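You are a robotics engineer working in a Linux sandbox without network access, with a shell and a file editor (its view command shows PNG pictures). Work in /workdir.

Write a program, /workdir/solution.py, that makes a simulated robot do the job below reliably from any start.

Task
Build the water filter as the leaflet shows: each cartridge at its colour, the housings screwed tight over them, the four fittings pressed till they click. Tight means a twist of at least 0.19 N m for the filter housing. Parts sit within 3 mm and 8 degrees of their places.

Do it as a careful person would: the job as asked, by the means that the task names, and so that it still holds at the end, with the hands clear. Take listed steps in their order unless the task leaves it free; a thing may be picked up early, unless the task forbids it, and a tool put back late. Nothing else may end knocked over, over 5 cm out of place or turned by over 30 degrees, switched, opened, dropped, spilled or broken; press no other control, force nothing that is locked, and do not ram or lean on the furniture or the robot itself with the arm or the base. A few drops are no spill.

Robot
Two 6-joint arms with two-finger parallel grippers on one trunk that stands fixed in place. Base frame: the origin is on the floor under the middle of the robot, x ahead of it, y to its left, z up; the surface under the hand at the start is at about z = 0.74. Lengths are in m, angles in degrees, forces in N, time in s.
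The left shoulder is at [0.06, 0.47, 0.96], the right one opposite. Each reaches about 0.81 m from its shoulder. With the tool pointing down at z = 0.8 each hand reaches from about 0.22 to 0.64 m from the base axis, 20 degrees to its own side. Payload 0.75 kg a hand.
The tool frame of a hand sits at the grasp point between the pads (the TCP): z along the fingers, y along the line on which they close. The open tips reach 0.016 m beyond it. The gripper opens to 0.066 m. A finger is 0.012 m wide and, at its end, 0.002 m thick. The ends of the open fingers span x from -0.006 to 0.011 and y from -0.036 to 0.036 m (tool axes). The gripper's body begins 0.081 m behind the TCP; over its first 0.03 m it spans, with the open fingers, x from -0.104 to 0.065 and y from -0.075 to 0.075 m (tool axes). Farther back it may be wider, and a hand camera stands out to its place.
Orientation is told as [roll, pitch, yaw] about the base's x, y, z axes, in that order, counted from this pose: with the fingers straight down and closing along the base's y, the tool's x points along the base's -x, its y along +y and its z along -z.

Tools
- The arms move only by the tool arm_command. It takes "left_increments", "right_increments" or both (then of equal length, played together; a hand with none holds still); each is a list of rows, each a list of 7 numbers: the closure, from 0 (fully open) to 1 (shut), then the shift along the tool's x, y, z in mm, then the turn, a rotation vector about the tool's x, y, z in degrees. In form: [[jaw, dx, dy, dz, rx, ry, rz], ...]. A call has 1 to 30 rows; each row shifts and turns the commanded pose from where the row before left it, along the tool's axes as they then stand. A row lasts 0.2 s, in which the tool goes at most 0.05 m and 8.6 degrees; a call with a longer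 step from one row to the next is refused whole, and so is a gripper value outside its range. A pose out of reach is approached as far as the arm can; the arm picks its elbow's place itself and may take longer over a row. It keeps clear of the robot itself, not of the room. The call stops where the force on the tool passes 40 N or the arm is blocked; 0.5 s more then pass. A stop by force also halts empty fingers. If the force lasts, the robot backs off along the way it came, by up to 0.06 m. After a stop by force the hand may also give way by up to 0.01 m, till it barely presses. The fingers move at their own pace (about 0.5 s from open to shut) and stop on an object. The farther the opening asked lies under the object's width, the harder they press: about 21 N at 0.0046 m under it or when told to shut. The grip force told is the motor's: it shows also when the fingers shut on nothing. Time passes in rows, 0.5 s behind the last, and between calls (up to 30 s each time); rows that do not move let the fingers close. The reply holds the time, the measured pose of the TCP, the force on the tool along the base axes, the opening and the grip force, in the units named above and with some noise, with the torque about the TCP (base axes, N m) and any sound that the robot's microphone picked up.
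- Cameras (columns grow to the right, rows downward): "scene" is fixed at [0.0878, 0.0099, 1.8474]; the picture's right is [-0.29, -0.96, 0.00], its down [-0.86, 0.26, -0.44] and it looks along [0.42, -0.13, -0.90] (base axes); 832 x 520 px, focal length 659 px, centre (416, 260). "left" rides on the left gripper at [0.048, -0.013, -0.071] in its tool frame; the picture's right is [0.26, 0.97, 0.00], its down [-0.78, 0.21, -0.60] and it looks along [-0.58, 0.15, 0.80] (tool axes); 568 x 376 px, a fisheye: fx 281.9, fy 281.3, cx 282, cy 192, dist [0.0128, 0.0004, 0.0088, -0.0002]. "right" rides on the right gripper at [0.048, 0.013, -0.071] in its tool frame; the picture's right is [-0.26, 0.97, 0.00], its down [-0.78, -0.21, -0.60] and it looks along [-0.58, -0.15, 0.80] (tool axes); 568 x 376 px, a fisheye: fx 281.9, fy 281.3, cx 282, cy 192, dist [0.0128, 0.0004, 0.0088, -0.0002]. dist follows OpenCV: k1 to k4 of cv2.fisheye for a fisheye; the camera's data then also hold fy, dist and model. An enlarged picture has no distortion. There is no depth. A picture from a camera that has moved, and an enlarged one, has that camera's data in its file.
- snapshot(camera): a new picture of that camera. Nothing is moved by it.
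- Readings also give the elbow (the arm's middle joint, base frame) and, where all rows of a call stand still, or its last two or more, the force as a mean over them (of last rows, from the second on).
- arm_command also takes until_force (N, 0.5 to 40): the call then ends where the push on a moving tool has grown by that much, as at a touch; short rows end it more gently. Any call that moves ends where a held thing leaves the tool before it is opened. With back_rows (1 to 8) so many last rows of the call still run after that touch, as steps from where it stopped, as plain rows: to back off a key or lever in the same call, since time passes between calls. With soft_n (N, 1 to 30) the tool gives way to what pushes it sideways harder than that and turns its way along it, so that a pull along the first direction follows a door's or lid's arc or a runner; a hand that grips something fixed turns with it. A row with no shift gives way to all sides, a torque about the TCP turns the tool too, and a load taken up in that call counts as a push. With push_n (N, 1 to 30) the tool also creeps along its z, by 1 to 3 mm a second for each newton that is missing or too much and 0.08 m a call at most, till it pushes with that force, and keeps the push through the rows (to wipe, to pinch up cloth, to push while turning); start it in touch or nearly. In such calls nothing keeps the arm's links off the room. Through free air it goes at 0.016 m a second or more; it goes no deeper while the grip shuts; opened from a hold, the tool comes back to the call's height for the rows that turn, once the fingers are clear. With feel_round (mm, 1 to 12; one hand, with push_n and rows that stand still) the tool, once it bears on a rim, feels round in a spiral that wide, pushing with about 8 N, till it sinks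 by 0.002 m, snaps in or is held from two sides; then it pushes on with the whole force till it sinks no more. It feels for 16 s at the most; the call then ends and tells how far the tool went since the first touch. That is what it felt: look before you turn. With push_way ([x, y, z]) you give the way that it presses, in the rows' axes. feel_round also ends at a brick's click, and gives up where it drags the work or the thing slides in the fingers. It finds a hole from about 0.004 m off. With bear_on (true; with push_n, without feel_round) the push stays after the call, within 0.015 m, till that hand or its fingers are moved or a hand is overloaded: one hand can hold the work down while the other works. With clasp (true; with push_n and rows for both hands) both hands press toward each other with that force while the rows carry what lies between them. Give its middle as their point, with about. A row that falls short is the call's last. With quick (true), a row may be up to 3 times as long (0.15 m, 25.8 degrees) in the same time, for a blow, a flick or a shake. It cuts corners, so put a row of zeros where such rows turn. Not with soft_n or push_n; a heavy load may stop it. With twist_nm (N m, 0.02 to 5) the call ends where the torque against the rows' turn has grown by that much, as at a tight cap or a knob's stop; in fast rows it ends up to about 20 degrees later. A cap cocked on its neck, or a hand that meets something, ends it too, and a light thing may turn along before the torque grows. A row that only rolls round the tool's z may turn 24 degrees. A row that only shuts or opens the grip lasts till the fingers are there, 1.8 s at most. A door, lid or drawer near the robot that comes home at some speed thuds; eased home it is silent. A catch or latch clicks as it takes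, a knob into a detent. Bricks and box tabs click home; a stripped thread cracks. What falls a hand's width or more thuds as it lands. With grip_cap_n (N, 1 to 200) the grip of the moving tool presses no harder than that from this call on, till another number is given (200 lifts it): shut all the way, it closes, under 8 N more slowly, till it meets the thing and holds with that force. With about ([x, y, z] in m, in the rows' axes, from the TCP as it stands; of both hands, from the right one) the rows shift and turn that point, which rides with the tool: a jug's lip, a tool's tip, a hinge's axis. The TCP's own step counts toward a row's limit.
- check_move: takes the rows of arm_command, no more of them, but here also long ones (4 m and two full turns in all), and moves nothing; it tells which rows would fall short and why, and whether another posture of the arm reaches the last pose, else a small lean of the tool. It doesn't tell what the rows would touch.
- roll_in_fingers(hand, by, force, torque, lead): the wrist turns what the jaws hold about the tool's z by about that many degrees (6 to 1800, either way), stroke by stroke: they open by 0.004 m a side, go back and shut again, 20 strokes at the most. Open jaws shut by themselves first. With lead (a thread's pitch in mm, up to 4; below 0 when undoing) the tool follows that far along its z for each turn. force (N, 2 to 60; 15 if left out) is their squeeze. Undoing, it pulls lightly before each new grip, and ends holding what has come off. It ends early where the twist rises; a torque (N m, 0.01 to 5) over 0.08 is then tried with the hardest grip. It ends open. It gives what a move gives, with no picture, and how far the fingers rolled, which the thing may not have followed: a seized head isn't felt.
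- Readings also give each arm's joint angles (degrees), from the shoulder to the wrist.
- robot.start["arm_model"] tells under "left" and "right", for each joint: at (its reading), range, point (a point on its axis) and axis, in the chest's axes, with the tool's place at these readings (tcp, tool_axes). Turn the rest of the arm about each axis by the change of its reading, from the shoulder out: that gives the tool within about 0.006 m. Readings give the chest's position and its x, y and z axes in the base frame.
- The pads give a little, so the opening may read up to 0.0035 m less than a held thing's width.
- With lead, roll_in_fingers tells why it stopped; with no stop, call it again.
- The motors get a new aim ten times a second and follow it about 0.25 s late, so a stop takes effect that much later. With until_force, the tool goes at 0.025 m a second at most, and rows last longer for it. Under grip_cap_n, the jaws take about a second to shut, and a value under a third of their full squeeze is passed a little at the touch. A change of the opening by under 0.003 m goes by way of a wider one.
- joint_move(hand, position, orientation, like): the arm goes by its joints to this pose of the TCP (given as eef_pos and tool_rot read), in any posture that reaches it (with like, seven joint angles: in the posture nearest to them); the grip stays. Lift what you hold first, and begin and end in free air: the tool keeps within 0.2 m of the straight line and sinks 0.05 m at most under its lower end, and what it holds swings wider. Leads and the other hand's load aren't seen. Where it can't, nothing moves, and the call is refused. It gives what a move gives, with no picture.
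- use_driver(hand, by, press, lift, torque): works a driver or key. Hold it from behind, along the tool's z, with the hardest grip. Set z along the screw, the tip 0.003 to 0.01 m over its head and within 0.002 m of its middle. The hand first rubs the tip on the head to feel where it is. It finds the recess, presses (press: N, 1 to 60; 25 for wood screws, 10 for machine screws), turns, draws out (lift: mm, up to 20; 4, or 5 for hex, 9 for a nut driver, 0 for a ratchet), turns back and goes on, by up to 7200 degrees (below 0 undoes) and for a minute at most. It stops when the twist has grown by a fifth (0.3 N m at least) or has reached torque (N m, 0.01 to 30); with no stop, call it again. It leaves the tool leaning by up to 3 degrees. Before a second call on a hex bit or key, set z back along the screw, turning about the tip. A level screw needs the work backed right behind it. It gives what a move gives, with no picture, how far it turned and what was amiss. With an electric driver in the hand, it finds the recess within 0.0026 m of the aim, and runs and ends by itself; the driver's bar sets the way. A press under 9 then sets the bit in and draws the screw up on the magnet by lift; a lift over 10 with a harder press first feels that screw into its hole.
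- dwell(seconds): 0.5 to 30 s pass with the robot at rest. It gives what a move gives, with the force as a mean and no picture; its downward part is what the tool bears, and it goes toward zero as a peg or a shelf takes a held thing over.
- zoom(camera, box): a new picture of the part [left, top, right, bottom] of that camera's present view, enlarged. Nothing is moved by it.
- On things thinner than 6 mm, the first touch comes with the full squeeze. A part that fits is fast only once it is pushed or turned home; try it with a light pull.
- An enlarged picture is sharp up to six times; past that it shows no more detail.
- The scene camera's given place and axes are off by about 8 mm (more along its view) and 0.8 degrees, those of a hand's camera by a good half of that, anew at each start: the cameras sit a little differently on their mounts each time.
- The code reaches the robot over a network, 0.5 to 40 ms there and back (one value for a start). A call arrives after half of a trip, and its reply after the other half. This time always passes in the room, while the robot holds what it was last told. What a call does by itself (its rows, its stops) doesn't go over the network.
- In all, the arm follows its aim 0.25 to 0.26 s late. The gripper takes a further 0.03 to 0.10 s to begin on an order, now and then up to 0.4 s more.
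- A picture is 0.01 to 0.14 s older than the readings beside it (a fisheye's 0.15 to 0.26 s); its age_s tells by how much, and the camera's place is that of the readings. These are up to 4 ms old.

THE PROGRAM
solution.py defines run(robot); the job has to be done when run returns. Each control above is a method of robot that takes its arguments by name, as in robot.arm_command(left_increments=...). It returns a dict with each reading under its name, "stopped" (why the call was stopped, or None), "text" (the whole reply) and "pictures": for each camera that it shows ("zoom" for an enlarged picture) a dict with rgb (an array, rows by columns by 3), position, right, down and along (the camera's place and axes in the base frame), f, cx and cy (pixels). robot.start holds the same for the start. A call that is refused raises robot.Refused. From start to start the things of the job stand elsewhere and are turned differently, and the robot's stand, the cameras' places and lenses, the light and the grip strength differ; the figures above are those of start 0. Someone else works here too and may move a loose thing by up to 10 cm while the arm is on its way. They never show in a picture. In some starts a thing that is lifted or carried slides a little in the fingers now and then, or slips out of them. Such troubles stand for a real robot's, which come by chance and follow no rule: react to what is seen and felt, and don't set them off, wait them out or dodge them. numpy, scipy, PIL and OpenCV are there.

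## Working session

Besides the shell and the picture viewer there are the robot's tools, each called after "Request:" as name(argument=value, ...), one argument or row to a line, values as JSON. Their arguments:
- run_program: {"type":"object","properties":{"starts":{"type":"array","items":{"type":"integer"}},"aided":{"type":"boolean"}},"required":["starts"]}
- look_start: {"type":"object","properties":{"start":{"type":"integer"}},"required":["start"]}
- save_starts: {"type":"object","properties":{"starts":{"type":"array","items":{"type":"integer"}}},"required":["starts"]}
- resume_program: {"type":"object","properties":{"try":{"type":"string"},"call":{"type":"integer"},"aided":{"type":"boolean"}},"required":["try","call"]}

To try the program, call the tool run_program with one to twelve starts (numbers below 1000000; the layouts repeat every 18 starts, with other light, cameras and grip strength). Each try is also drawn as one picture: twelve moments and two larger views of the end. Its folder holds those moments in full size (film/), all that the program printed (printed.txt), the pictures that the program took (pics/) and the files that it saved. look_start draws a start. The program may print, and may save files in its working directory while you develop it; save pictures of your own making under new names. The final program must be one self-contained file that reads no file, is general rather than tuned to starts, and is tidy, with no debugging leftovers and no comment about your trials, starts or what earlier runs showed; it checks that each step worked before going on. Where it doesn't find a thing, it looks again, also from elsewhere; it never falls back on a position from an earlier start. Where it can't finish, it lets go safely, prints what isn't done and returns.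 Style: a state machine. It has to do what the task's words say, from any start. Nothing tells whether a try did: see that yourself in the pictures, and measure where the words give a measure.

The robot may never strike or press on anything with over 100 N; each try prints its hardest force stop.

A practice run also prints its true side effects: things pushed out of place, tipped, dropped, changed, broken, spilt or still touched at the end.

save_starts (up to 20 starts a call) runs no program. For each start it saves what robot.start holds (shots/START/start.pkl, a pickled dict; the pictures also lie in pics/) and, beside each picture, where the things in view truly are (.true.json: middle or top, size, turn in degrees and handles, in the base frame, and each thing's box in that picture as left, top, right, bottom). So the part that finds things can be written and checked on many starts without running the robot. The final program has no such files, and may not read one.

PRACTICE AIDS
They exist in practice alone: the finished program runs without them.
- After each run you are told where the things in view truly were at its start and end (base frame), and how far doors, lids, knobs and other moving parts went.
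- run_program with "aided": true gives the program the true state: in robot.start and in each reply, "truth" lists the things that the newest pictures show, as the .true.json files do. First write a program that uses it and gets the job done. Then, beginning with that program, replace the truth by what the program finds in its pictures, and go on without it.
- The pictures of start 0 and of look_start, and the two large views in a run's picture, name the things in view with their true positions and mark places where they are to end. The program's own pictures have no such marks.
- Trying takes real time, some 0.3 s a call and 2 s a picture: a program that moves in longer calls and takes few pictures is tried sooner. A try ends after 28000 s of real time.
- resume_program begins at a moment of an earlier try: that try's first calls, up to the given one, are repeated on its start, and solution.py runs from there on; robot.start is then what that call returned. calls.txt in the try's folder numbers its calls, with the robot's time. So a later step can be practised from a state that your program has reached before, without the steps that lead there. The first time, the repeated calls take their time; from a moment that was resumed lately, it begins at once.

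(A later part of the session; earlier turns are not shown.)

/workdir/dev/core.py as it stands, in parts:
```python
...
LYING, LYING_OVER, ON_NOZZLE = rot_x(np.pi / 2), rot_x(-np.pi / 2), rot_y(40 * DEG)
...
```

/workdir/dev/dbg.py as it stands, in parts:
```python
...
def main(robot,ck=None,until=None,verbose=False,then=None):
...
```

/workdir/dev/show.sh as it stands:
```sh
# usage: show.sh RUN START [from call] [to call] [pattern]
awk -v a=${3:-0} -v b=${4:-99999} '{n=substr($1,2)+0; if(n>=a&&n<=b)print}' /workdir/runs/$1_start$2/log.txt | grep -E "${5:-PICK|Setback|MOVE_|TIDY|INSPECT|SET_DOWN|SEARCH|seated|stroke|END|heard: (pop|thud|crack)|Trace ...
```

```bash
cd /workdir; W=130 sh dev/show.sh 026 103 660 880 'PICK|Setback|SET_DOWN|seated|not there|took|heard|RELEASE'; W=140 sh dev/show.sh 026 103 684 695 'see|grip|go '
```

```text
[670 t1032] took inlet elbow [-0. 0. 0. -0.2 0.1 -0.1]
[675 t1038] RELEASE 
[681 t1042] PICK inlet elbow left w18 42>43 filter base c3.5
[684 t1057] took inlet elbow [ 0. -0. -0.4 0.9 -0.6 -0.2]
[694 t1072] Setback: the inlet elbow can't be put there as it is held.
[694 t1072] SET_DOWN 
[703 t1099] RELEASE 
[709 t1103] PICK inlet elbow left w18 43>43 filter base c3.3
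[719 t1124] took inlet elbow [-0.5 0.1 -0.2 -0.4 1.3 -0.5]
[719 t1124] Setback: the inlet elbow can't be put there as it is held.
[719 t1124] SET_DOWN 
[721 t1141] took inlet elbow [-0.2 0.6 -0.2 0.2 -0.1 -7.6]
[725 t1145] took inlet elbow [ 0.3 0.1 0.1 0.2 -0.1 -0.3]
[730 t1152] RELEASE 
[736 t1156] PICK inlet elbow left w18 43>43 filter base c3.3
[758 t1191] !! heard: snap 
[762 t1195] took inlet elbow [-0.1 0.2 -0.2 0.4 0.2 1.1]
[762 t1195] seated inlet elbow True [-105.2 -36.7 -13. ] tilt 0.6 yaw -179.0
[763 t1195] PICK spout right w25 6>7 table c7.0
[768 t1218] Setback: the spout needs another grasp.
[770 t1218] not there tap knob 0.48 60
[772 t1223] seated tap knob True [ 43.3 -36.2 1.4] tilt 1.2 yaw -0.0
[772 t1223] PICK spout right w25 32>32 table c6.9
[787 t1258] RELEASE 
[791 t1262] took spout [ 0.8 -0.4 2.3 -0.9 3. -1.6]
[793 t1262] PICK spout left w25 56>43 board c3.6
[818 t1316] RELEASE 
[822 t1320] took spout [-8.5 1.1 -2.4 -1. -9.6 -0.1]
[824 t1320] PICK spout left w9 10>0 filter base c2.2
[826 t1326] took spout [ 0.3 0.4 -0.2 0.9 -0.3 0.4]
[828 t1328] took spout [ 0. 0.3 0.5 -0.5 -0.2 0.3]
[834 t1337] took filter base [ 0.1 0. 0.1 -0. -0. 0. ]
[841 t1346] !! heard: snap 
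[845 t1349] took filter base [ 0.1 -0.1 0. -0.1 0. 0. ]
[845 t1349] seated spout True [103.7 -36.5 -12.9] tilt 0.2 yaw -88.9
[684 t1057] see#199 inlet elbow True sup 0.88 n 216 st 0.6 [ 0.1 0.2 -0.7] [ 0.9 -0.7 -0.3]
[684 t1057] see#200 inlet elbow True sup 0.89 n 216 st 0.3 [ 0.1 0.6 -1.1] [ 1. -0.7 -0.3]
[686 t1059] see#201 inlet elbow True sup 0.93 n 201 st 0.6 [ 0.2 0.2 -0.2] [ 0.4 -0. -0. ]
[688 t1062] grip 0 gap 0.0167 19.8 F [-1.7, 7.0, 2.5]
[690 t1064] see#202 inlet elbow True sup 0.95 n 277 st 1.3 [0.1 0.1 0.3] [-2.9 0.1 -3. ]
[691 t1070] go left [-48 57 49 10 28 -13] err [-2.9 3. -2.8] [ 0.8 0.4 -0.3]
[692 t1070] see#203 filter base True sup 0.90 n 588 st 1.6 [-0.2 0.8 -0.5] [-0. 0.2 -0. ]
[692 t1070] see#204 inlet elbow True sup 0.93 n 117 st 0.4 [-0.2 0. -0.1] [ 0.3 0.4 -0.6]
[694 t1072] see#205 filter base True sup 0.90 n 568 st 1.2 [ 0.1 0.3 -0.1] [-0.1 0.1 -0.1]
[694 t1072] see#206 inlet elbow True sup 0.91 n 114 st 0.4 [-0. -0. -0.] [ 0.1 0.1 -0.4]
[695 t1090] go left [-39 43 81 -29 94 146] err [-2.5 0.2 -0.1] [-0.3 0.1 -0.2]
```

```bash
cd /workdir; rm -rf dev/src_027; cp -r src dev/src_027; cat > solution.py <<'E'
import sys; sys.path.insert(0,'/workdir/dev'); import dbg
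def run(robot): dbg.main(robot)
E
python3 -m pyflakes dev/core.py 2>/dev/null | head; cd dev; timeout 500 python3 plan.py 1 9 2>&1 | cut -c1-200 | tail -40
```

```text
1 47s H1.3 early-el:NONE 14s ca:l50>51t(3.1),r24>24 ca:l51>51(0.9) ca:r23>24(0.1) ho:r12>12(0.0) [r0/320] ho:r0>0(0.0) [r0/320] ho:r52>52t(5.5),r25>65 [r0/315] st:l33>34(0.5) kn:r24>24(0.2) el:l37>38t
9 45s SLIDE(-9.9,0;3.7;95>21) SWING(-0.0,10;2.1;21>8) H8.0 10s ca:r34>33(0.2) ca:r43>43(0.3) ca:r26>23(0.0) ho:r34>33(0.2) [r38/120] ho:r12>11(0.0) [r0/320] ho:r0>1(0.0) [r0/320] st:l43>43(0.5) kn:r34
```

Request:
run_program(
  starts=[153,127,116,132,115,129,110,121,104,105,112,107],
  aided=false,
)

```text
start 153: the program ran to its end; ended at 1187 s after 740 calls; force stops 0; side effects: none; picture: runs/027_start153/film.png
truly, at the start (base frame, m): filter base middle [0.591, -0.086, 0.776], turned 176.0 degrees; sediment cartridge middle [0.377, 0.034, 0.795], turned -51.0 degrees; carbon cartridge middle [0.523, 0.12, 0.795], turned -174.0 degrees; fine cartridge middle [0.579, 0.041, 0.795], turned -179.0 degrees; filter housing middle [0.487, -0.261, 0.804], turned -42.0 degrees; filter housing middle [0.515, -0.397, 0.804], turned -90.0 degrees; filter housing middle [0.616, -0.273, 0.804], turned 122.0 degrees; vent stopper middle [0.474, 0.166, 0.763], turned 111.0 degrees; tap knob middle [0.585, -0.393, 0.758], turned 36.0 degrees; inlet elbow middle [0.39, -0.079, 0.757], turned 124.0 degrees; spout middle [0.366, -0.388, 0.759], turned 44.0 degrees; water filter parts board middle [0.465, -0.117, 0.752], turned -90.0 degrees; red long-sleeved top middle [0.55, 0.298, 0.768], its own corners (two of the hem, then the upper outer ends) [[0.563, 0.214, 0.744],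 [0.519, 0.223, 0.741], [0.477, 0.302, 0.755], [0.548, 0.358, 0.755]], the middle of its top edge [0.469, 0.319, 0.753], 15% lying open; folded teal t-shirt middle [0.423, -0.558, 0.771], turned -89.0 degrees; folded teal t-shirt middle [0.417, -0.552, 0.75], turned -91.0 degrees
truly, at the end (base frame, m): filter base middle [0.604, -0.075, 0.776], turned -179.0 degrees; sediment cartridge middle [0.691, -0.098, 0.834], turned -97.0 degrees; carbon cartridge middle [0.605, -0.099, 0.836], turned 172.0 degrees; fine cartridge middle [0.52, -0.101, 0.838], turned 153.0 degrees; filter housing middle [0.692, -0.098, 0.834], turned -176.0 degrees; filter housing middle [0.52, -0.101, 0.838], turned -74.0 degrees; filter housing middle [0.606, -0.099, 0.836], turned 138.0 degrees; vent stopper middle [0.646, -0.036, 0.781], turned -22.0 degrees; tap knob middle [0.561, -0.04, 0.791], turned 142.0 degrees; inlet elbow middle [0.715, -0.035, 0.785], turned -179.0 degrees; spout middle [0.5, -0.017, 0.825], turned 180.0 degrees
[740] The filter is built.
[740] END t1187 real 2778 cpu 131 xxxxxxxxxx setbacks 0

start 127: the program ran to its end; ended at 1007 s after 639 calls; force stops 0; side effects: none; picture: runs/027_start127/film.png
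truly, at the start (base frame, m): filter base middle [0.417, -0.167, 0.778], turned -93.0 degrees; sediment cartridge middle [0.466, 0.047, 0.795], turned 127.0 degrees; carbon cartridge middle [0.536, 0.116, 0.795], turned 166.0 degrees; fine cartridge middle [0.682, 0.093, 0.795], turned 148.0 degrees; filter housing middle [0.5, -0.399, 0.804], turned -31.0 degrees; filter housing middle [0.58, -0.45, 0.804], turned -90.0 degrees; filter housing middle [0.775, -0.301, 0.767], turned -87.0 degrees; vent stopper middle [0.426, 0.123, 0.763], turned 48.0 degrees; tap knob middle [0.335, -0.368, 0.749], turned 53.0 degrees; inlet elbow middle [0.58, 0.043, 0.757], turned 29.0 degrees; spout middle [0.513, -0.173, 0.759], turned -90.0 degrees; folded teal t-shirt middle [0.473, -0.608, 0.771], turned -89.0 degrees; folded teal t-shirt middle [0.467, -0.602, 0.75], turned -91.0 degrees; water filter parts board middle [0.53, -0.17, 0.752], turned -90.0 degrees; yellow t-shirt middle [0.694, -0.595, 0.769], its own corners (two of the hem, then the upper outer ends) [[0.742, -0.615, 0.742], [0.676, -0.609, 0.741], [0.608, -0.615, 0.741], [0.759, -0.557, 0.741]], the middle of its top edge [0.639, -0.58, 0.762], 20% lying open
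truly, at the end (base frame, m): filter base middle [0.415, -0.169, 0.778], turned -93.0 degrees; sediment cartridge middle [0.443, -0.085, 0.838], turned 123.0 degrees; carbon cartridge middle [0.439, -0.17, 0.838], turned -122.0 degrees; fine cartridge middle [0.434, -0.256, 0.838], turned 116.0 degrees; filter housing middle [0.439, -0.171, 0.839], turned -22.0 degrees; filter housing middle [0.444, -0.085, 0.839], turned -44.0 degrees; filter housing middle [0.434, -0.257, 0.839], turned -28.0 degrees; vent stopper middle [0.379, -0.124, 0.785], turned 96.0 degrees; tap knob middle [0.377, -0.21, 0.793], turned -162.0 degrees; inlet elbow middle [0.383, -0.056, 0.79], turned -92.0 degrees; spout middle [0.349, -0.27, 0.825], turned -94.0 degrees
[639] The filter is built.
[639] END t1006 real 2328 cpu 151 xxxxxxxxxx setbacks 0

start 116: the program ran to its end; ended at 1087 s after 685 calls; force stops 0; side effects: none; picture: runs/027_start116/film.png
truly, at the start (base frame, m): filter base middle [0.525, -0.12, 0.778], turned -90.0 degrees; sediment cartridge middle [0.463, 0.051, 0.795], turned -144.0 degrees; carbon cartridge middle [0.534, 0.144, 0.795], turned 33.0 degrees; fine cartridge middle [0.628, 0.027, 0.795], turned 170.0 degrees; filter housing middle [0.436, -0.345, 0.804], turned 165.0 degrees; filter housing middle [0.53, -0.4, 0.804], turned -90.0 degrees; filter housing middle [0.564, -0.305, 0.804], turned 110.0 degrees; vent stopper middle [0.434, 0.15, 0.763], turned 129.0 degrees; tap knob middle [0.315, -0.083, 0.758], turned -76.0 degrees; inlet elbow middle [0.431, -0.033, 0.757], turned -44.0 degrees; spout middle [0.328, -0.191, 0.753], turned -13.0 degrees; folded teal t-shirt middle [0.423, -0.558, 0.771], turned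 -89.0 degrees; folded teal t-shirt middle [0.417, -0.552, 0.75], turned -91.0 degrees; water filter parts board middle [0.48, -0.12, 0.752], turned -90.0 degrees; yellow t-shirt middle [0.644, -0.545, 0.769], its own corners (two of the hem, then the upper outer ends) [[0.692, -0.565, 0.742], [0.626, -0.559, 0.741], [0.558, -0.565, 0.741], [0.709, -0.507, 0.741]], the middle of its top edge [0.589, -0.53, 0.762], 20% lying open
truly, at the end (base frame, m): filter base middle [0.521, -0.124, 0.778], turned -90.0 degrees; sediment cartridge middle [0.546, -0.039, 0.838], turned -145.0 degrees; carbon cartridge middle [0.545, -0.124, 0.838], turned 33.0 degrees; fine cartridge middle [0.545, -0.21, 0.838], turned -161.0 degrees; filter housing middle [0.545, -0.21, 0.839], turned -179.0 degrees; filter housing middle [0.546, -0.038, 0.839], turned -179.0 degrees; filter housing middle [0.545, -0.124, 0.839], turned 125.0 degrees; vent stopper middle [0.483, -0.081, 0.785], turned 22.0 degrees; tap knob middle [0.485, -0.167, 0.793], turned -137.0 degrees; inlet elbow middle [0.484, -0.012, 0.79], turned -91.0 degrees; spout middle [0.46, -0.227, 0.825], turned -91.0 degrees
[685] The filter is built.
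[685] END t1086 real 2454 cpu 116 xxxxxxxxxx setbacks 0

start 132: the program ran to its end; ended at 1204 s after 791 calls; force stops 0; side effects: none; picture: runs/027_start132/film.png
truly, at the start (base frame, m): filter base middle [0.536, -0.116, 0.777], turned -171.0 degrees; sediment cartridge middle [0.371, 0.071, 0.795], turned -21.0 degrees; carbon cartridge middle [0.458, 0.094, 0.795], turned 51.0 degrees; fine cartridge middle [0.594, 0.064, 0.795], turned -146.0 degrees; filter housing middle [0.436, -0.328, 0.804], turned 138.0 degrees; filter housing middle [0.48, -0.45, 0.804], turned -90.0 degrees; filter housing middle [0.68, -0.366, 0.768], turned -85.0 degrees; vent stopper middle [0.51, 0.13, 0.763], turned 45.0 degrees; tap knob middle [0.345, -0.143, 0.758], turned -2.0 degrees; inlet elbow middle [0.262, -0.041, 0.754], turned -169.0 degrees; spout middle [0.34, -0.259, 0.759], turned -100.0 degrees; water filter parts board middle [0.43, -0.17, 0.752], turned -90.0 degrees; folded teal t-shirt middle [0.373, -0.608, 0.771], turned -89.0 degrees; folded teal t-shirt middle [0.367, -0.602, 0.75], turned -91.0 degrees; red long-sleeved top middle [0.5, 0.248, 0.768], its own corners (two of the hem, then the upper outer ends) [[0.513, 0.164, 0.744], [0.469, 0.173, 0.741], [0.427, 0.252, 0.755], [0.498, 0.308, 0.755]], the middle of its top edge [0.419, 0.269, 0.753], 15% lying open; yellow t-shirt middle [0.594, -0.595, 0.769], its own corners (two of the hem, then the upper outer ends) [[0.642, -0.615, 0.742], [0.576, -0.609, 0.741], [0.508, -0.615, 0.741], [0.659, -0.557, 0.741]], the middle of its top edge [0.539, -0.58, 0.762], 20% lying open
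truly, at the end (base frame, m): filter base middle [0.539, -0.122, 0.777], turned -172.0 degrees; sediment cartridge middle [0.629, -0.134, 0.834], turned -59.0 degrees; carbon cartridge middle [0.543, -0.146, 0.836], turned 27.0 degrees; fine cartridge middle [0.459, -0.158, 0.838], turned 159.0 degrees; filter housing middle [0.544, -0.146, 0.837], turned 135.0 degrees; filter housing middle [0.629, -0.134, 0.835], turned -83.0 degrees; filter housing middle [0.459, -0.158, 0.838], turned -170.0 degrees; vent stopper middle [0.577, -0.079, 0.782], turned -52.0 degrees; tap knob middle [0.492, -0.093, 0.792], turned 36.0 degrees; inlet elbow middle [0.645, -0.069, 0.786], turned -173.0 degrees; spout middle [0.43, -0.077, 0.825], turned -174.0 degrees; folded teal t-shirt middle [0.373, -0.608, 0.771], turned -89.0 degrees; folded teal t-shirt middle [0.367, -0.602, 0.75], turned -91.0 degrees
[791] The filter is built.
[791] END t1204 real 2958 cpu 162 xxxxxxxxxx setbacks 0

start 115: the program ran to its end; ended at 1273 s after 721 calls; force stops 0; side effects: none; picture: runs/027_start115/film.png
truly, at the start (base frame, m): filter base middle [0.595, -0.083, 0.777], turned -20.0 degrees; sediment cartridge middle [0.437, 0.173, 0.795], turned -161.0 degrees; carbon cartridge middle [0.517, 0.189, 0.795], turned -136.0 degrees; fine cartridge middle [0.59, 0.071, 0.795], turned 105.0 degrees; filter housing middle [0.476, -0.23, 0.804], turned 3.0 degrees; filter housing middle [0.53, -0.35, 0.804], turned -90.0 degrees; filter housing middle [0.572, -0.265, 0.804], turned 96.0 degrees; vent stopper middle [0.394, -0.185, 0.763], turned -88.0 degrees; tap knob middle [0.722, -0.236, 0.749], turned -101.0 degrees; inlet elbow middle [0.416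, 0.078, 0.757], turned -26.0 degrees; spout middle [0.306, -0.306, 0.756], turned -11.0 degrees; folded teal t-shirt middle [0.423, -0.508, 0.771], turned -89.0 degrees; folded teal t-shirt middle [0.416, -0.503, 0.75], turned -91.0 degrees; water filter parts board middle [0.48, -0.07, 0.752], turned -90.0 degrees; yellow t-shirt middle [0.643, -0.495, 0.769], its own corners (two of the hem, then the upper outer ends) [[0.692, -0.515, 0.742], [0.626, -0.51, 0.741], [0.558, -0.515, 0.741], [0.709, -0.457, 0.741]], the middle of its top edge [0.589, -0.48, 0.762], 20% lying open; red long-sleeved top middle [0.55, 0.348, 0.768], its own corners (two of the hem, then the upper outer ends) [[0.563, 0.264, 0.744], [0.519, 0.273, 0.741], [0.477, 0.352, 0.755], [0.548, 0.408, 0.755]], the middle of its top edge [0.469, 0.369, 0.753], 15% lying open
truly, at the end (base frame, m): filter base middle [0.599, -0.077, 0.777], turned -29.0 degrees; sediment cartridge middle [0.538, -0.014, 0.838], turned -145.0 degrees; carbon cartridge middle [0.613, -0.056, 0.836], turned -1.0 degrees; fine cartridge middle [0.688, -0.098, 0.834], turned 121.0 degrees; filter housing middle [0.537, -0.015, 0.838], turned 49.0 degrees; filter housing middle [0.612, -0.056, 0.837], turned -104.0 degrees; filter housing middle [0.688, -0.098, 0.835], turned -38.0 degrees; vent stopper middle [0.543, -0.09, 0.784], turned -116.0 degrees; tap knob middle [0.62, -0.13, 0.79], turned -25.0 degrees; inlet elbow middle [0.483, -0.056, 0.791], turned -30.0 degrees; spout middle [0.663, -0.18, 0.822], turned -28.0 degrees
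[721] The filter is built.
[721] END t1274 real 2983 cpu 161 xxxxxxxxxx setbacks 1

start 129: the program ran to its end; ended at 1316 s after 784 calls; force stops 0; side effects: none; picture: runs/027_start129/film.png
truly, at the start (base frame, m): filter base middle [0.593, -0.02, 0.777], turned -24.0 degrees; sediment cartridge middle [0.424, 0.171, 0.795], turned -77.0 degrees; carbon cartridge middle [0.549, 0.201, 0.795], turned -70.0 degrees; fine cartridge middle [0.626, 0.185, 0.795], turned -81.0 degrees; filter housing middle [0.47, -0.27, 0.804], turned -90.0 degrees; filter housing middle [0.53, -0.35, 0.804], turned -90.0 degrees; filter housing middle [0.638, -0.186, 0.804], turned -117.0 degrees; vent stopper middle [0.29, -0.075, 0.754], turned -67.0 degrees; tap knob middle [0.342, -0.07, 0.758], turned -157.0 degrees; inlet elbow middle [0.301, -0.144, 0.753], turned 173.0 degrees; spout middle [0.547, -0.279, 0.759], turned 21.0 degrees; water filter parts board middle [0.48, -0.07, 0.752], turned -90.0 degrees; folded teal t-shirt middle [0.423, -0.508, 0.771], turned -89.0 degrees; folded teal t-shirt middle [0.416, -0.503, 0.75], turned -91.0 degrees; red long-sleeved top middle [0.55, 0.348, 0.768], its own corners (two of the hem, then the upper outer ends) [[0.563, 0.264, 0.744], [0.519, 0.273, 0.741], [0.477, 0.352, 0.755], [0.548, 0.408, 0.755]], the middle of its top edge [0.469, 0.369, 0.753], 15% lying open
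truly, at the end (base frame, m): filter base middle [0.59, -0.031, 0.777], turned -31.0 degrees; sediment cartridge middle [0.531, 0.033, 0.838], turned -80.0 degrees; carbon cartridge middle [0.605, -0.011, 0.836], turned -101.0 degrees; fine cartridge middle [0.678, -0.055, 0.834], turned -174.0 degrees; filter housing middle [0.604, -0.011, 0.837], turned 134.0 degrees; filter housing middle [0.53, 0.033, 0.838], turned 89.0 degrees; filter housing middle [0.678, -0.055, 0.835], turned -148.0 degrees; vent stopper middle [0.534, -0.042, 0.784], turned 7.0 degrees; tap knob middle [0.609, -0.084, 0.79], turned 81.0 degrees; inlet elbow middle [0.475, -0.007, 0.791], turned -30.0 degrees; spout middle [0.65, -0.136, 0.822], turned -31.0 degrees
[784] The filter is built.
[784] END t1316 real 3146 cpu 165 xxxxxxxxxx setbacks 1

start 110: the program ran to its end; ended at 1024 s after 684 calls; force stops 0; side effects: none; picture: runs/027_start110/film.png
truly, at the start (base frame, m): filter base middle [0.595, -0.221, 0.777], turned -29.0 degrees; sediment cartridge middle [0.467, 0.021, 0.795], turned 73.0 degrees; carbon cartridge middle [0.559, 0.057, 0.795], turned 145.0 degrees; fine cartridge middle [0.644, 0.011, 0.795], turned -66.0 degrees; filter housing middle [0.493, -0.4, 0.804], turned -155.0 degrees; filter housing middle [0.53, -0.5, 0.804], turned -90.0 degrees; filter housing middle [0.645, -0.398, 0.804], turned -37.0 degrees; vent stopper middle [0.302, -0.297, 0.754], turned -177.0 degrees; tap knob middle [0.287, -0.108, 0.749], turned -80.0 degrees; inlet elbow middle [0.298, 0.117, 0.748], turned -101.0 degrees; spout middle [0.352, -0.15, 0.759], turned -48.0 degrees; water filter parts board middle [0.48, -0.22, 0.752], turned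 -90.0 degrees; red long-sleeved top middle [0.55, 0.198, 0.768], its own corners (two of the hem, then the upper outer ends) [[0.563, 0.114, 0.744], [0.519, 0.123, 0.741], [0.477, 0.202, 0.755], [0.548, 0.258, 0.755]], the middle of its top edge [0.469, 0.219, 0.753], 15% lying open; folded teal t-shirt middle [0.423, -0.658, 0.771], turned -89.0 degrees; folded teal t-shirt middle [0.417, -0.652, 0.75], turned -91.0 degrees
truly, at the end (base frame, m): filter base middle [0.595, -0.22, 0.777], turned -28.0 degrees; sediment cartridge middle [0.532, -0.158, 0.838], turned 61.0 degrees; carbon cartridge middle [0.608, -0.198, 0.836], turned 131.0 degrees; fine cartridge middle [0.684, -0.238, 0.834], turned -63.0 degrees; filter housing middle [0.607, -0.199, 0.837], turned -137.0 degrees; filter housing middle [0.531, -0.159, 0.838], turned -57.0 degrees; filter housing middle [0.684, -0.238, 0.835], turned -20.0 degrees; vent stopper middle [0.539, -0.234, 0.784], turned -164.0 degrees; tap knob middle [0.617, -0.272, 0.79], turned -16.0 degrees; inlet elbow middle [0.478, -0.202, 0.791], turned -28.0 degrees; spout middle [0.66, -0.321, 0.822], turned -28.0 degrees; folded teal t-shirt middle [0.423, -0.658, 0.771], turned -89.0 degrees; folded teal t-shirt middle [0.417, -0.652, 0.75], turned -91.0 degrees
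[684] The filter is built.
[684] END t1024 real 2568 cpu 164 xxxxxxxxxx setbacks 0

start 121: the program ran to its end; ended at 1055 s after 664 calls; force stops 0; side effects: none; picture: runs/027_start121/film.png
truly, at the start (base frame, m): filter base middle [0.531, -0.057, 0.778], turned 173.0 degrees; sediment cartridge middle [0.435, 0.126, 0.795], turned -105.0 degrees; carbon cartridge middle [0.53, 0.155, 0.795], turned -90.0 degrees; fine cartridge middle [0.622, 0.112, 0.795], turned -21.0 degrees; filter housing middle [0.473, -0.292, 0.804], turned 100.0 degrees; filter housing middle [0.495, -0.4, 0.804], turned 20.0 degrees; filter housing middle [0.588, -0.291, 0.804], turned 65.0 degrees; vent stopper middle [0.396, 0.182, 0.763], turned 121.0 degrees; tap knob middle [0.431, -0.202, 0.758], turned -158.0 degrees; inlet elbow middle [0.52, 0.086, 0.757], turned 91.0 degrees; spout middle [0.358, -0.07, 0.759], turned -111.0 degrees; water filter parts board middle [0.48, -0.12, 0.752], turned -90.0 degrees
truly, at the end (base frame, m): filter base middle [0.53, -0.06, 0.778], turned 171.0 degrees; sediment cartridge middle [0.612, -0.096, 0.838], turned -129.0 degrees; carbon cartridge middle [0.527, -0.083, 0.838], turned -54.0 degrees; fine cartridge middle [0.442, -0.07, 0.838], turned -45.0 degrees; filter housing middle [0.527, -0.084, 0.839], turned 105.0 degrees; filter housing middle [0.442, -0.07, 0.839], turned 45.0 degrees; filter housing middle [0.612, -0.097, 0.839], turned 71.0 degrees; vent stopper middle [0.579, -0.029, 0.785], turned -143.0 degrees; tap knob middle [0.493, -0.018, 0.793], turned -89.0 degrees; inlet elbow middle [0.647, -0.04, 0.79], turned 171.0 degrees; spout middle [0.437, 0.016, 0.825], turned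 170.0 degrees
[664] The filter is built.
[664] END t1055 real 2450 cpu 125 xxxxxxxxxx setbacks 0

start 104: the program ran to its end; ended at 1235 s after 837 calls; force stops 0; side effects: none; picture: runs/027_start104/film.png
truly, at the start (base frame, m): filter base middle [0.575, -0.07, 0.778], turned -90.0 degrees; sediment cartridge middle [0.5, 0.099, 0.795], turned -20.0 degrees; carbon cartridge middle [0.537, 0.217, 0.795], turned 118.0 degrees; fine cartridge middle [0.685, 0.166, 0.795], turned -144.0 degrees; filter housing middle [0.503, -0.325, 0.804], turned -112.0 degrees; filter housing middle [0.639, -0.346, 0.804], turned -69.0 degrees; filter housing middle [0.694, -0.22, 0.804], turned 87.0 degrees; vent stopper middle [0.46, -0.134, 0.763], turned 17.0 degrees; tap knob middle [0.336, -0.085, 0.749], turned -95.0 degrees; inlet elbow middle [0.388, 0.059, 0.757], turned -9.0 degrees; spout middle [0.4, -0.057, 0.759], turned 91.0 degrees; folded teal t-shirt middle [0.473, -0.508, 0.771], turned -89.0 degrees; water filter parts board middle [0.53, -0.07, 0.752], turned -90.0 degrees; folded teal t-shirt middle [0.466, -0.503, 0.75], turned -91.0 degrees
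truly, at the end (base frame, m): filter base middle [0.573, -0.072, 0.778], turned -90.0 degrees; sediment cartridge middle [0.596, 0.014, 0.838], turned -32.0 degrees; carbon cartridge middle [0.597, -0.072, 0.838], turned -45.0 degrees; fine cartridge middle [0.598, -0.157, 0.838], turned -86.0 degrees; filter housing middle [0.598, -0.158, 0.839], turned -105.0 degrees; filter housing middle [0.597, -0.072, 0.839], turned -37.0 degrees; filter housing middle [0.597, 0.014, 0.839], turned 78.0 degrees; vent stopper middle [0.535, -0.029, 0.785], turned -41.0 degrees; tap knob middle [0.538, -0.115, 0.793], turned -109.0 degrees; inlet elbow middle [0.534, 0.04, 0.79], turned -90.0 degrees; spout middle [0.514, -0.177, 0.825], turned -90.0 degrees
[837] The filter is built.
[837] END t1234 real 2921 cpu 119 xxxxxxxxxx setbacks 2

start 105: the program ran to its end; ended at 1054 s after 706 calls; force stops 0; side effects: none; picture: runs/027_start105/film.png
truly, at the start (base frame, m): filter base middle [0.493, -0.122, 0.777], turned -2.0 degrees; sediment cartridge middle [0.433, -0.003, 0.795], turned -112.0 degrees; carbon cartridge middle [0.477, 0.115, 0.795], turned 98.0 degrees; fine cartridge middle [0.499, 0.054, 0.795], turned -34.0 degrees; filter housing middle [0.412, -0.337, 0.804], turned -58.0 degrees; filter housing middle [0.479, -0.447, 0.804], turned -89.0 degrees; filter housing middle [0.569, -0.248, 0.804], turned 33.0 degrees; vent stopper middle [0.626, 0.045, 0.754], turned -106.0 degrees; tap knob middle [0.297, -0.465, 0.758], turned -108.0 degrees; inlet elbow middle [0.287, -0.234, 0.757], turned -126.0 degrees; spout middle [0.259, -0.1, 0.753], turned 53.0 degrees; water filter parts board middle [0.423, -0.168, 0.752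], turned -89.0 degrees; red long-sleeved top middle [0.5, 0.248, 0.768], its own corners (two of the hem, then the upper outer ends) [[0.513, 0.164, 0.744], [0.469, 0.173, 0.741], [0.427, 0.252, 0.755], [0.498, 0.308, 0.755]], the middle of its top edge [0.419, 0.269, 0.753], 15% lying open; folded teal t-shirt middle [0.373, -0.608, 0.771], turned -89.0 degrees; folded teal t-shirt middle [0.367, -0.602, 0.75], turned -91.0 degrees; yellow t-shirt middle [0.594, -0.595, 0.769], its own corners (two of the hem, then the upper outer ends) [[0.642, -0.615, 0.742], [0.576, -0.609, 0.741], [0.508, -0.615, 0.741], [0.659, -0.557, 0.741]], the middle of its top edge [0.539, -0.58, 0.762], 20% lying open
truly, at the end (base frame, m): filter base middle [0.502, -0.126, 0.777], turned -5.0 degrees; sediment cartridge middle [0.42, -0.095, 0.838], turned -131.0 degrees; carbon cartridge middle [0.505, -0.103, 0.836], turned 109.0 degrees; fine cartridge middle [0.59, -0.11, 0.835], turned -38.0 degrees; filter housing middle [0.419, -0.095, 0.838], turned -33.0 degrees; filter housing middle [0.505, -0.103, 0.837], turned -94.0 degrees; filter housing middle [0.591, -0.11, 0.836], turned 14.0 degrees; vent stopper middle [0.456, -0.161, 0.784], turned 163.0 degrees; tap knob middle [0.542, -0.166, 0.79], turned -173.0 degrees; inlet elbow middle [0.387, -0.155, 0.79], turned -4.0 degrees; spout middle [0.602, -0.195, 0.822], turned -3.0 degrees; folded teal t-shirt middle [0.373, -0.608, 0.771], turned -89.0 degrees; folded teal t-shirt middle [0.367, -0.602, 0.75], turned -91.0 degrees
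[706] The filter is built.
[706] END t1054 real 2509 cpu 121 xxxxxxxxxx setbacks 1

start 112: the program ran to its end; ended at 844 s after 584 calls; force stops 0; side effects: none; picture: runs/027_start112/film.png
truly, at the start (base frame, m): filter base middle [0.399, -0.216, 0.778], turned -164.0 degrees; sediment cartridge middle [0.382, 0.025, 0.795], turned 39.0 degrees; carbon cartridge middle [0.498, 0.102, 0.795], turned -102.0 degrees; fine cartridge middle [0.557, -0.015, 0.795], turned -7.0 degrees; filter housing middle [0.454, -0.364, 0.804], turned -48.0 degrees; filter housing middle [0.48, -0.45, 0.804], turned -90.0 degrees; filter housing middle [0.654, -0.328, 0.774], turned -86.0 degrees; vent stopper middle [0.289, -0.068, 0.763], turned 81.0 degrees; tap knob middle [0.249, 0.025, 0.754], turned -151.0 degrees; inlet elbow middle [0.484, -0.003, 0.757], turned 25.0 degrees; spout middle [0.606, -0.206, 0.754], turned -169.0 degrees; water filter parts board middle [0.43, -0.17, 0.752], turned -90.0 degrees; red long-sleeved top middle [0.5, 0.248, 0.768], its own corners (two of the hem, then the upper outer ends) [[0.513, 0.164, 0.744], [0.469, 0.173, 0.741], [0.427, 0.252, 0.755], [0.498, 0.308, 0.755]], the middle of its top edge [0.419, 0.269, 0.753], 15% lying open; folded teal t-shirt middle [0.373, -0.608, 0.771], turned -89.0 degrees; folded teal t-shirt middle [0.366, -0.603, 0.75], turned -91.0 degrees; yellow t-shirt middle [0.593, -0.595, 0.769], its own corners (two of the hem, then the upper outer ends) [[0.642, -0.615, 0.742], [0.576, -0.61, 0.741], [0.508, -0.615, 0.741], [0.659, -0.557, 0.741]], the middle of its top edge [0.539, -0.58, 0.762], 20% lying open
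truly, at the end (base frame, m): filter base middle [0.399, -0.217, 0.778], turned -164.0 degrees; sediment cartridge middle [0.488, -0.216, 0.838], turned 11.0 degrees; carbon cartridge middle [0.406, -0.24, 0.838], turned 124.0 degrees; fine cartridge middle [0.323, -0.264, 0.838], turned 114.0 degrees; filter housing middle [0.405, -0.24, 0.839], turned -47.0 degrees; filter housing middle [0.488, -0.216, 0.839], turned -59.0 degrees; filter housing middle [0.323, -0.264, 0.839], turned -152.0 degrees; vent stopper middle [0.429, -0.168, 0.785], turned 97.0 degrees; tap knob middle [0.347, -0.194, 0.793], turned -75.0 degrees; inlet elbow middle [0.496, -0.149, 0.79], turned -163.0 degrees; spout middle [0.282, -0.188, 0.825], turned -165.0 degrees; folded teal t-shirt middle [0.373, -0.608, 0.771], turned -89.0 degrees; folded teal t-shirt middle [0.366, -0.603, 0.75], turned -91.0 degrees
[584] The filter is built.
[584] END t843 real 1998 cpu 134 xxxxxxxxxx setbacks 2

start 107: the program ran to its end; ended at 1724 s after 937 calls; force stops 0; side effects: wf spout on the floor; picture: runs/027_start107/film.png
truly, at the start (base frame, m): filter base middle [0.525, -0.07, 0.778], turned -90.0 degrees; sediment cartridge middle [0.404, 0.085, 0.795], turned 170.0 degrees; carbon cartridge middle [0.528, 0.163, 0.795], turned -101.0 degrees; fine cartridge middle [0.605, 0.101, 0.795], turned -85.0 degrees; filter housing middle [0.47, -0.251, 0.804], turned -120.0 degrees; filter housing middle [0.557, -0.313, 0.804], turned -109.0 degrees; filter housing middle [0.706, -0.196, 0.767], turned -92.0 degrees; vent stopper middle [0.286, -0.095, 0.754], turned 154.0 degrees; tap knob middle [0.317, -0.031, 0.758], turned 58.0 degrees; inlet elbow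 middle [0.692, 0.15, 0.748], turned 122.0 degrees; spout middle [0.323, -0.144, 0.753], turned 62.0 degrees; water filter parts board middle [0.48, -0.07, 0.752], turned -90.0 degrees; folded teal t-shirt middle [0.423, -0.508, 0.771], turned -89.0 degrees; folded teal t-shirt middle [0.416, -0.503, 0.75], turned -91.0 degrees; red long-sleeved top middle [0.55, 0.348, 0.768], its own corners (two of the hem, then the upper outer ends) [[0.563, 0.264, 0.744], [0.519, 0.273, 0.741], [0.477, 0.352, 0.755], [0.548, 0.408, 0.755]], the middle of its top edge [0.469, 0.369, 0.753], 15% lying open
truly, at the end (base frame, m): filter base middle [0.527, -0.069, 0.778], turned -89.0 degrees; sediment cartridge middle [0.55, 0.016, 0.838], turned 154.0 degrees; carbon cartridge middle [0.552, -0.07, 0.838], turned -160.0 degrees; fine cartridge middle [0.553, -0.155, 0.838], turned -144.0 degrees; filter housing middle [0.55, 0.017, 0.839], turned -14.0 degrees; filter housing middle [0.551, -0.069, 0.839], turned -84.0 degrees; filter housing middle [0.553, -0.155, 0.839], turned 61.0 degrees; vent stopper middle [0.489, -0.027, 0.785], turned -99.0 degrees; tap knob middle [0.492, -0.113, 0.793], turned -46.0 degrees; inlet elbow middle [0.488, 0.042, 0.79], turned -90.0 degrees; spout middle [0.371, -0.219, 0.01], turned -139.0 degrees
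[937] Not done: spout.
[937] END t1724 real 3513 cpu 263 xxxxxxxxx. setbacks 14
```

```bash
cd /workdir; W=140 sh dev/show.sh 027 107 0 9999 'PICK (spout)|Setback|SET_DOWN|MOVE_|not there|heard: (pop|thud)' | head -40; for s in 115 129 104 105 112; do echo == $s; W=150 sh dev/show.sh 027 $s 0 9999 'Setback|heard: (pop|thud)|not there'; done
```

```text
[679 t1150] PICK spout right w25 34>58 board c3.4
[693 t1180] !! heard: thud, thud stopped in row 15 (right hand): the held thing left the tool; the commanded pose is now the measured one
[693 t1180] Setback: the arm was stopped on its way.
[693 t1180] Setback: the spout slipped out of the fingers.
[706 t1188] PICK spout left w25 53>51 board c4.7
[710 t1207] Setback: the spout is not where it was.
[751 t1321] Setback: the spout is not where it was.
[763 t1327] PICK spout left w25 49>51 board c4.7
[776 t1360] Setback: the fingers missed the spout.
[778 t1360] PICK spout left w9 42>16 table c14.0
[780 t1370] Setback: the spout is not where it was.
[791 t1377] PICK spout left w25 52>51 board c8.8
[805 t1415] Setback: the fingers missed the spout.
[807 t1415] PICK spout right w9 20>12 filter base c3.2
[813 t1437] Setback: the spout is not where it was.
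[815 t1437] not there inlet elbow 0.45 87
[866 t1581] Setback: the spout is not where it was.
[882 t1609] Setback: the spout is not where it was.
[892 t1615] PICK spout left w9 32>34 board c5.2
[905 t1648] Setback: the fingers missed the spout.
[907 t1648] PICK spout left w25 54>51 board c6.3
[917 t1671] Setback: the fingers missed the spout.
[921 t1684] Setback: the spout is not where it was.
[932 t1692] PICK spout left w9 28>45 table c13.1
[935 t1717] Setback: the spout is not where it was.
== 115
[37 t84] Setback: the spout needs another grasp.
== 129
[698 t1178] Setback: the spout needs another grasp.
== 104
[151 t250] Setback: the arm was stopped on its way.
[151 t250] Setback: the fine cartridge slipped out of the fingers.
== 105
[623 t916] Setback: the spout needs another grasp.
== 112
[398 t527] Setback: the tap knob needs another grasp.
[503 t701] Setback: the spout slipped out of the fingers.
```

```bash
cd /workdir; ls; ls dev; wc -l src/*; cat solution.py | head
```

```text
build.py
dev
mont.py
mz.py
pics
runs
shots
solution.py
src
start0
__pycache__
all.sh
c0.lab
cal.pkl
cal0.lab
ck.py
colours.py
core.py
crops.py
data.py
dbg.py
diag.py
e30.py
ed.py
exp1.py
fake.py
final_024.py
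fit_base.py
fit_board.py
fit_cal.py
fit_finger.py
fit_fric.py
fit_k.py
fit_kin.py
fit_kin2.py
fit_parts.py
grip0.lab
h0.lab
k1.lab
k2.lab
kin.py
lab.py
log.txt
plan.py
replay.py
s1.lab
shapefit.py
show.sh
snaps.py
src_020
src_022
src_023
src_024
src_025
src_026
src_027
t1.py
t10.py
t11.py
t12.py
t13.py
t14.py
t2.py
t20.py
t21.py
t22.py
t23.py
t24.py
t25.py
t26.py
t27.py
t28.py
t29.py
t3.py
t30.py
t31.py
t32.py
t33.py
t34.py
t35.py
t36.py
t37.py
t38.py
t39.py
t4.py
t40.py
t41.py
t42.py
t43.py
t44.py
t45.py
t46.py
t47.py
t48.py
t49.py
t5.py
t50.py
t51.py
t52.py
t53.py
t54.py
t6.py
t7.py
t8.py
t9.py
top.py
tr.py
turns.py
w0.pkl
w1.pkl
w10.pkl
w11.pkl
w12.pkl
w13.pkl
w14.pkl
w15.pkl
w16.pkl
w17.pkl
w2.pkl
w3.pkl
w4.pkl
w5.pkl
w6.pkl
w7.pkl
w8.pkl
w9.pkl
yaws.py
   137 src/a_geometry.py
   131 src/b_shape.py
   253 src/c_vision.py
   121 src/d_parts.py
    94 src/e_belief.py
   284 src/f_arm.py
   422 src/g_world.py
   494 src/h_plan.py
   154 src/h_slide.py
   414 src/i_skills.py
   372 src/j_job.py
  2876 total
import sys; sys.path.insert(0,'/workdir/dev'); import dbg
def run(robot): dbg.main(robot)
```

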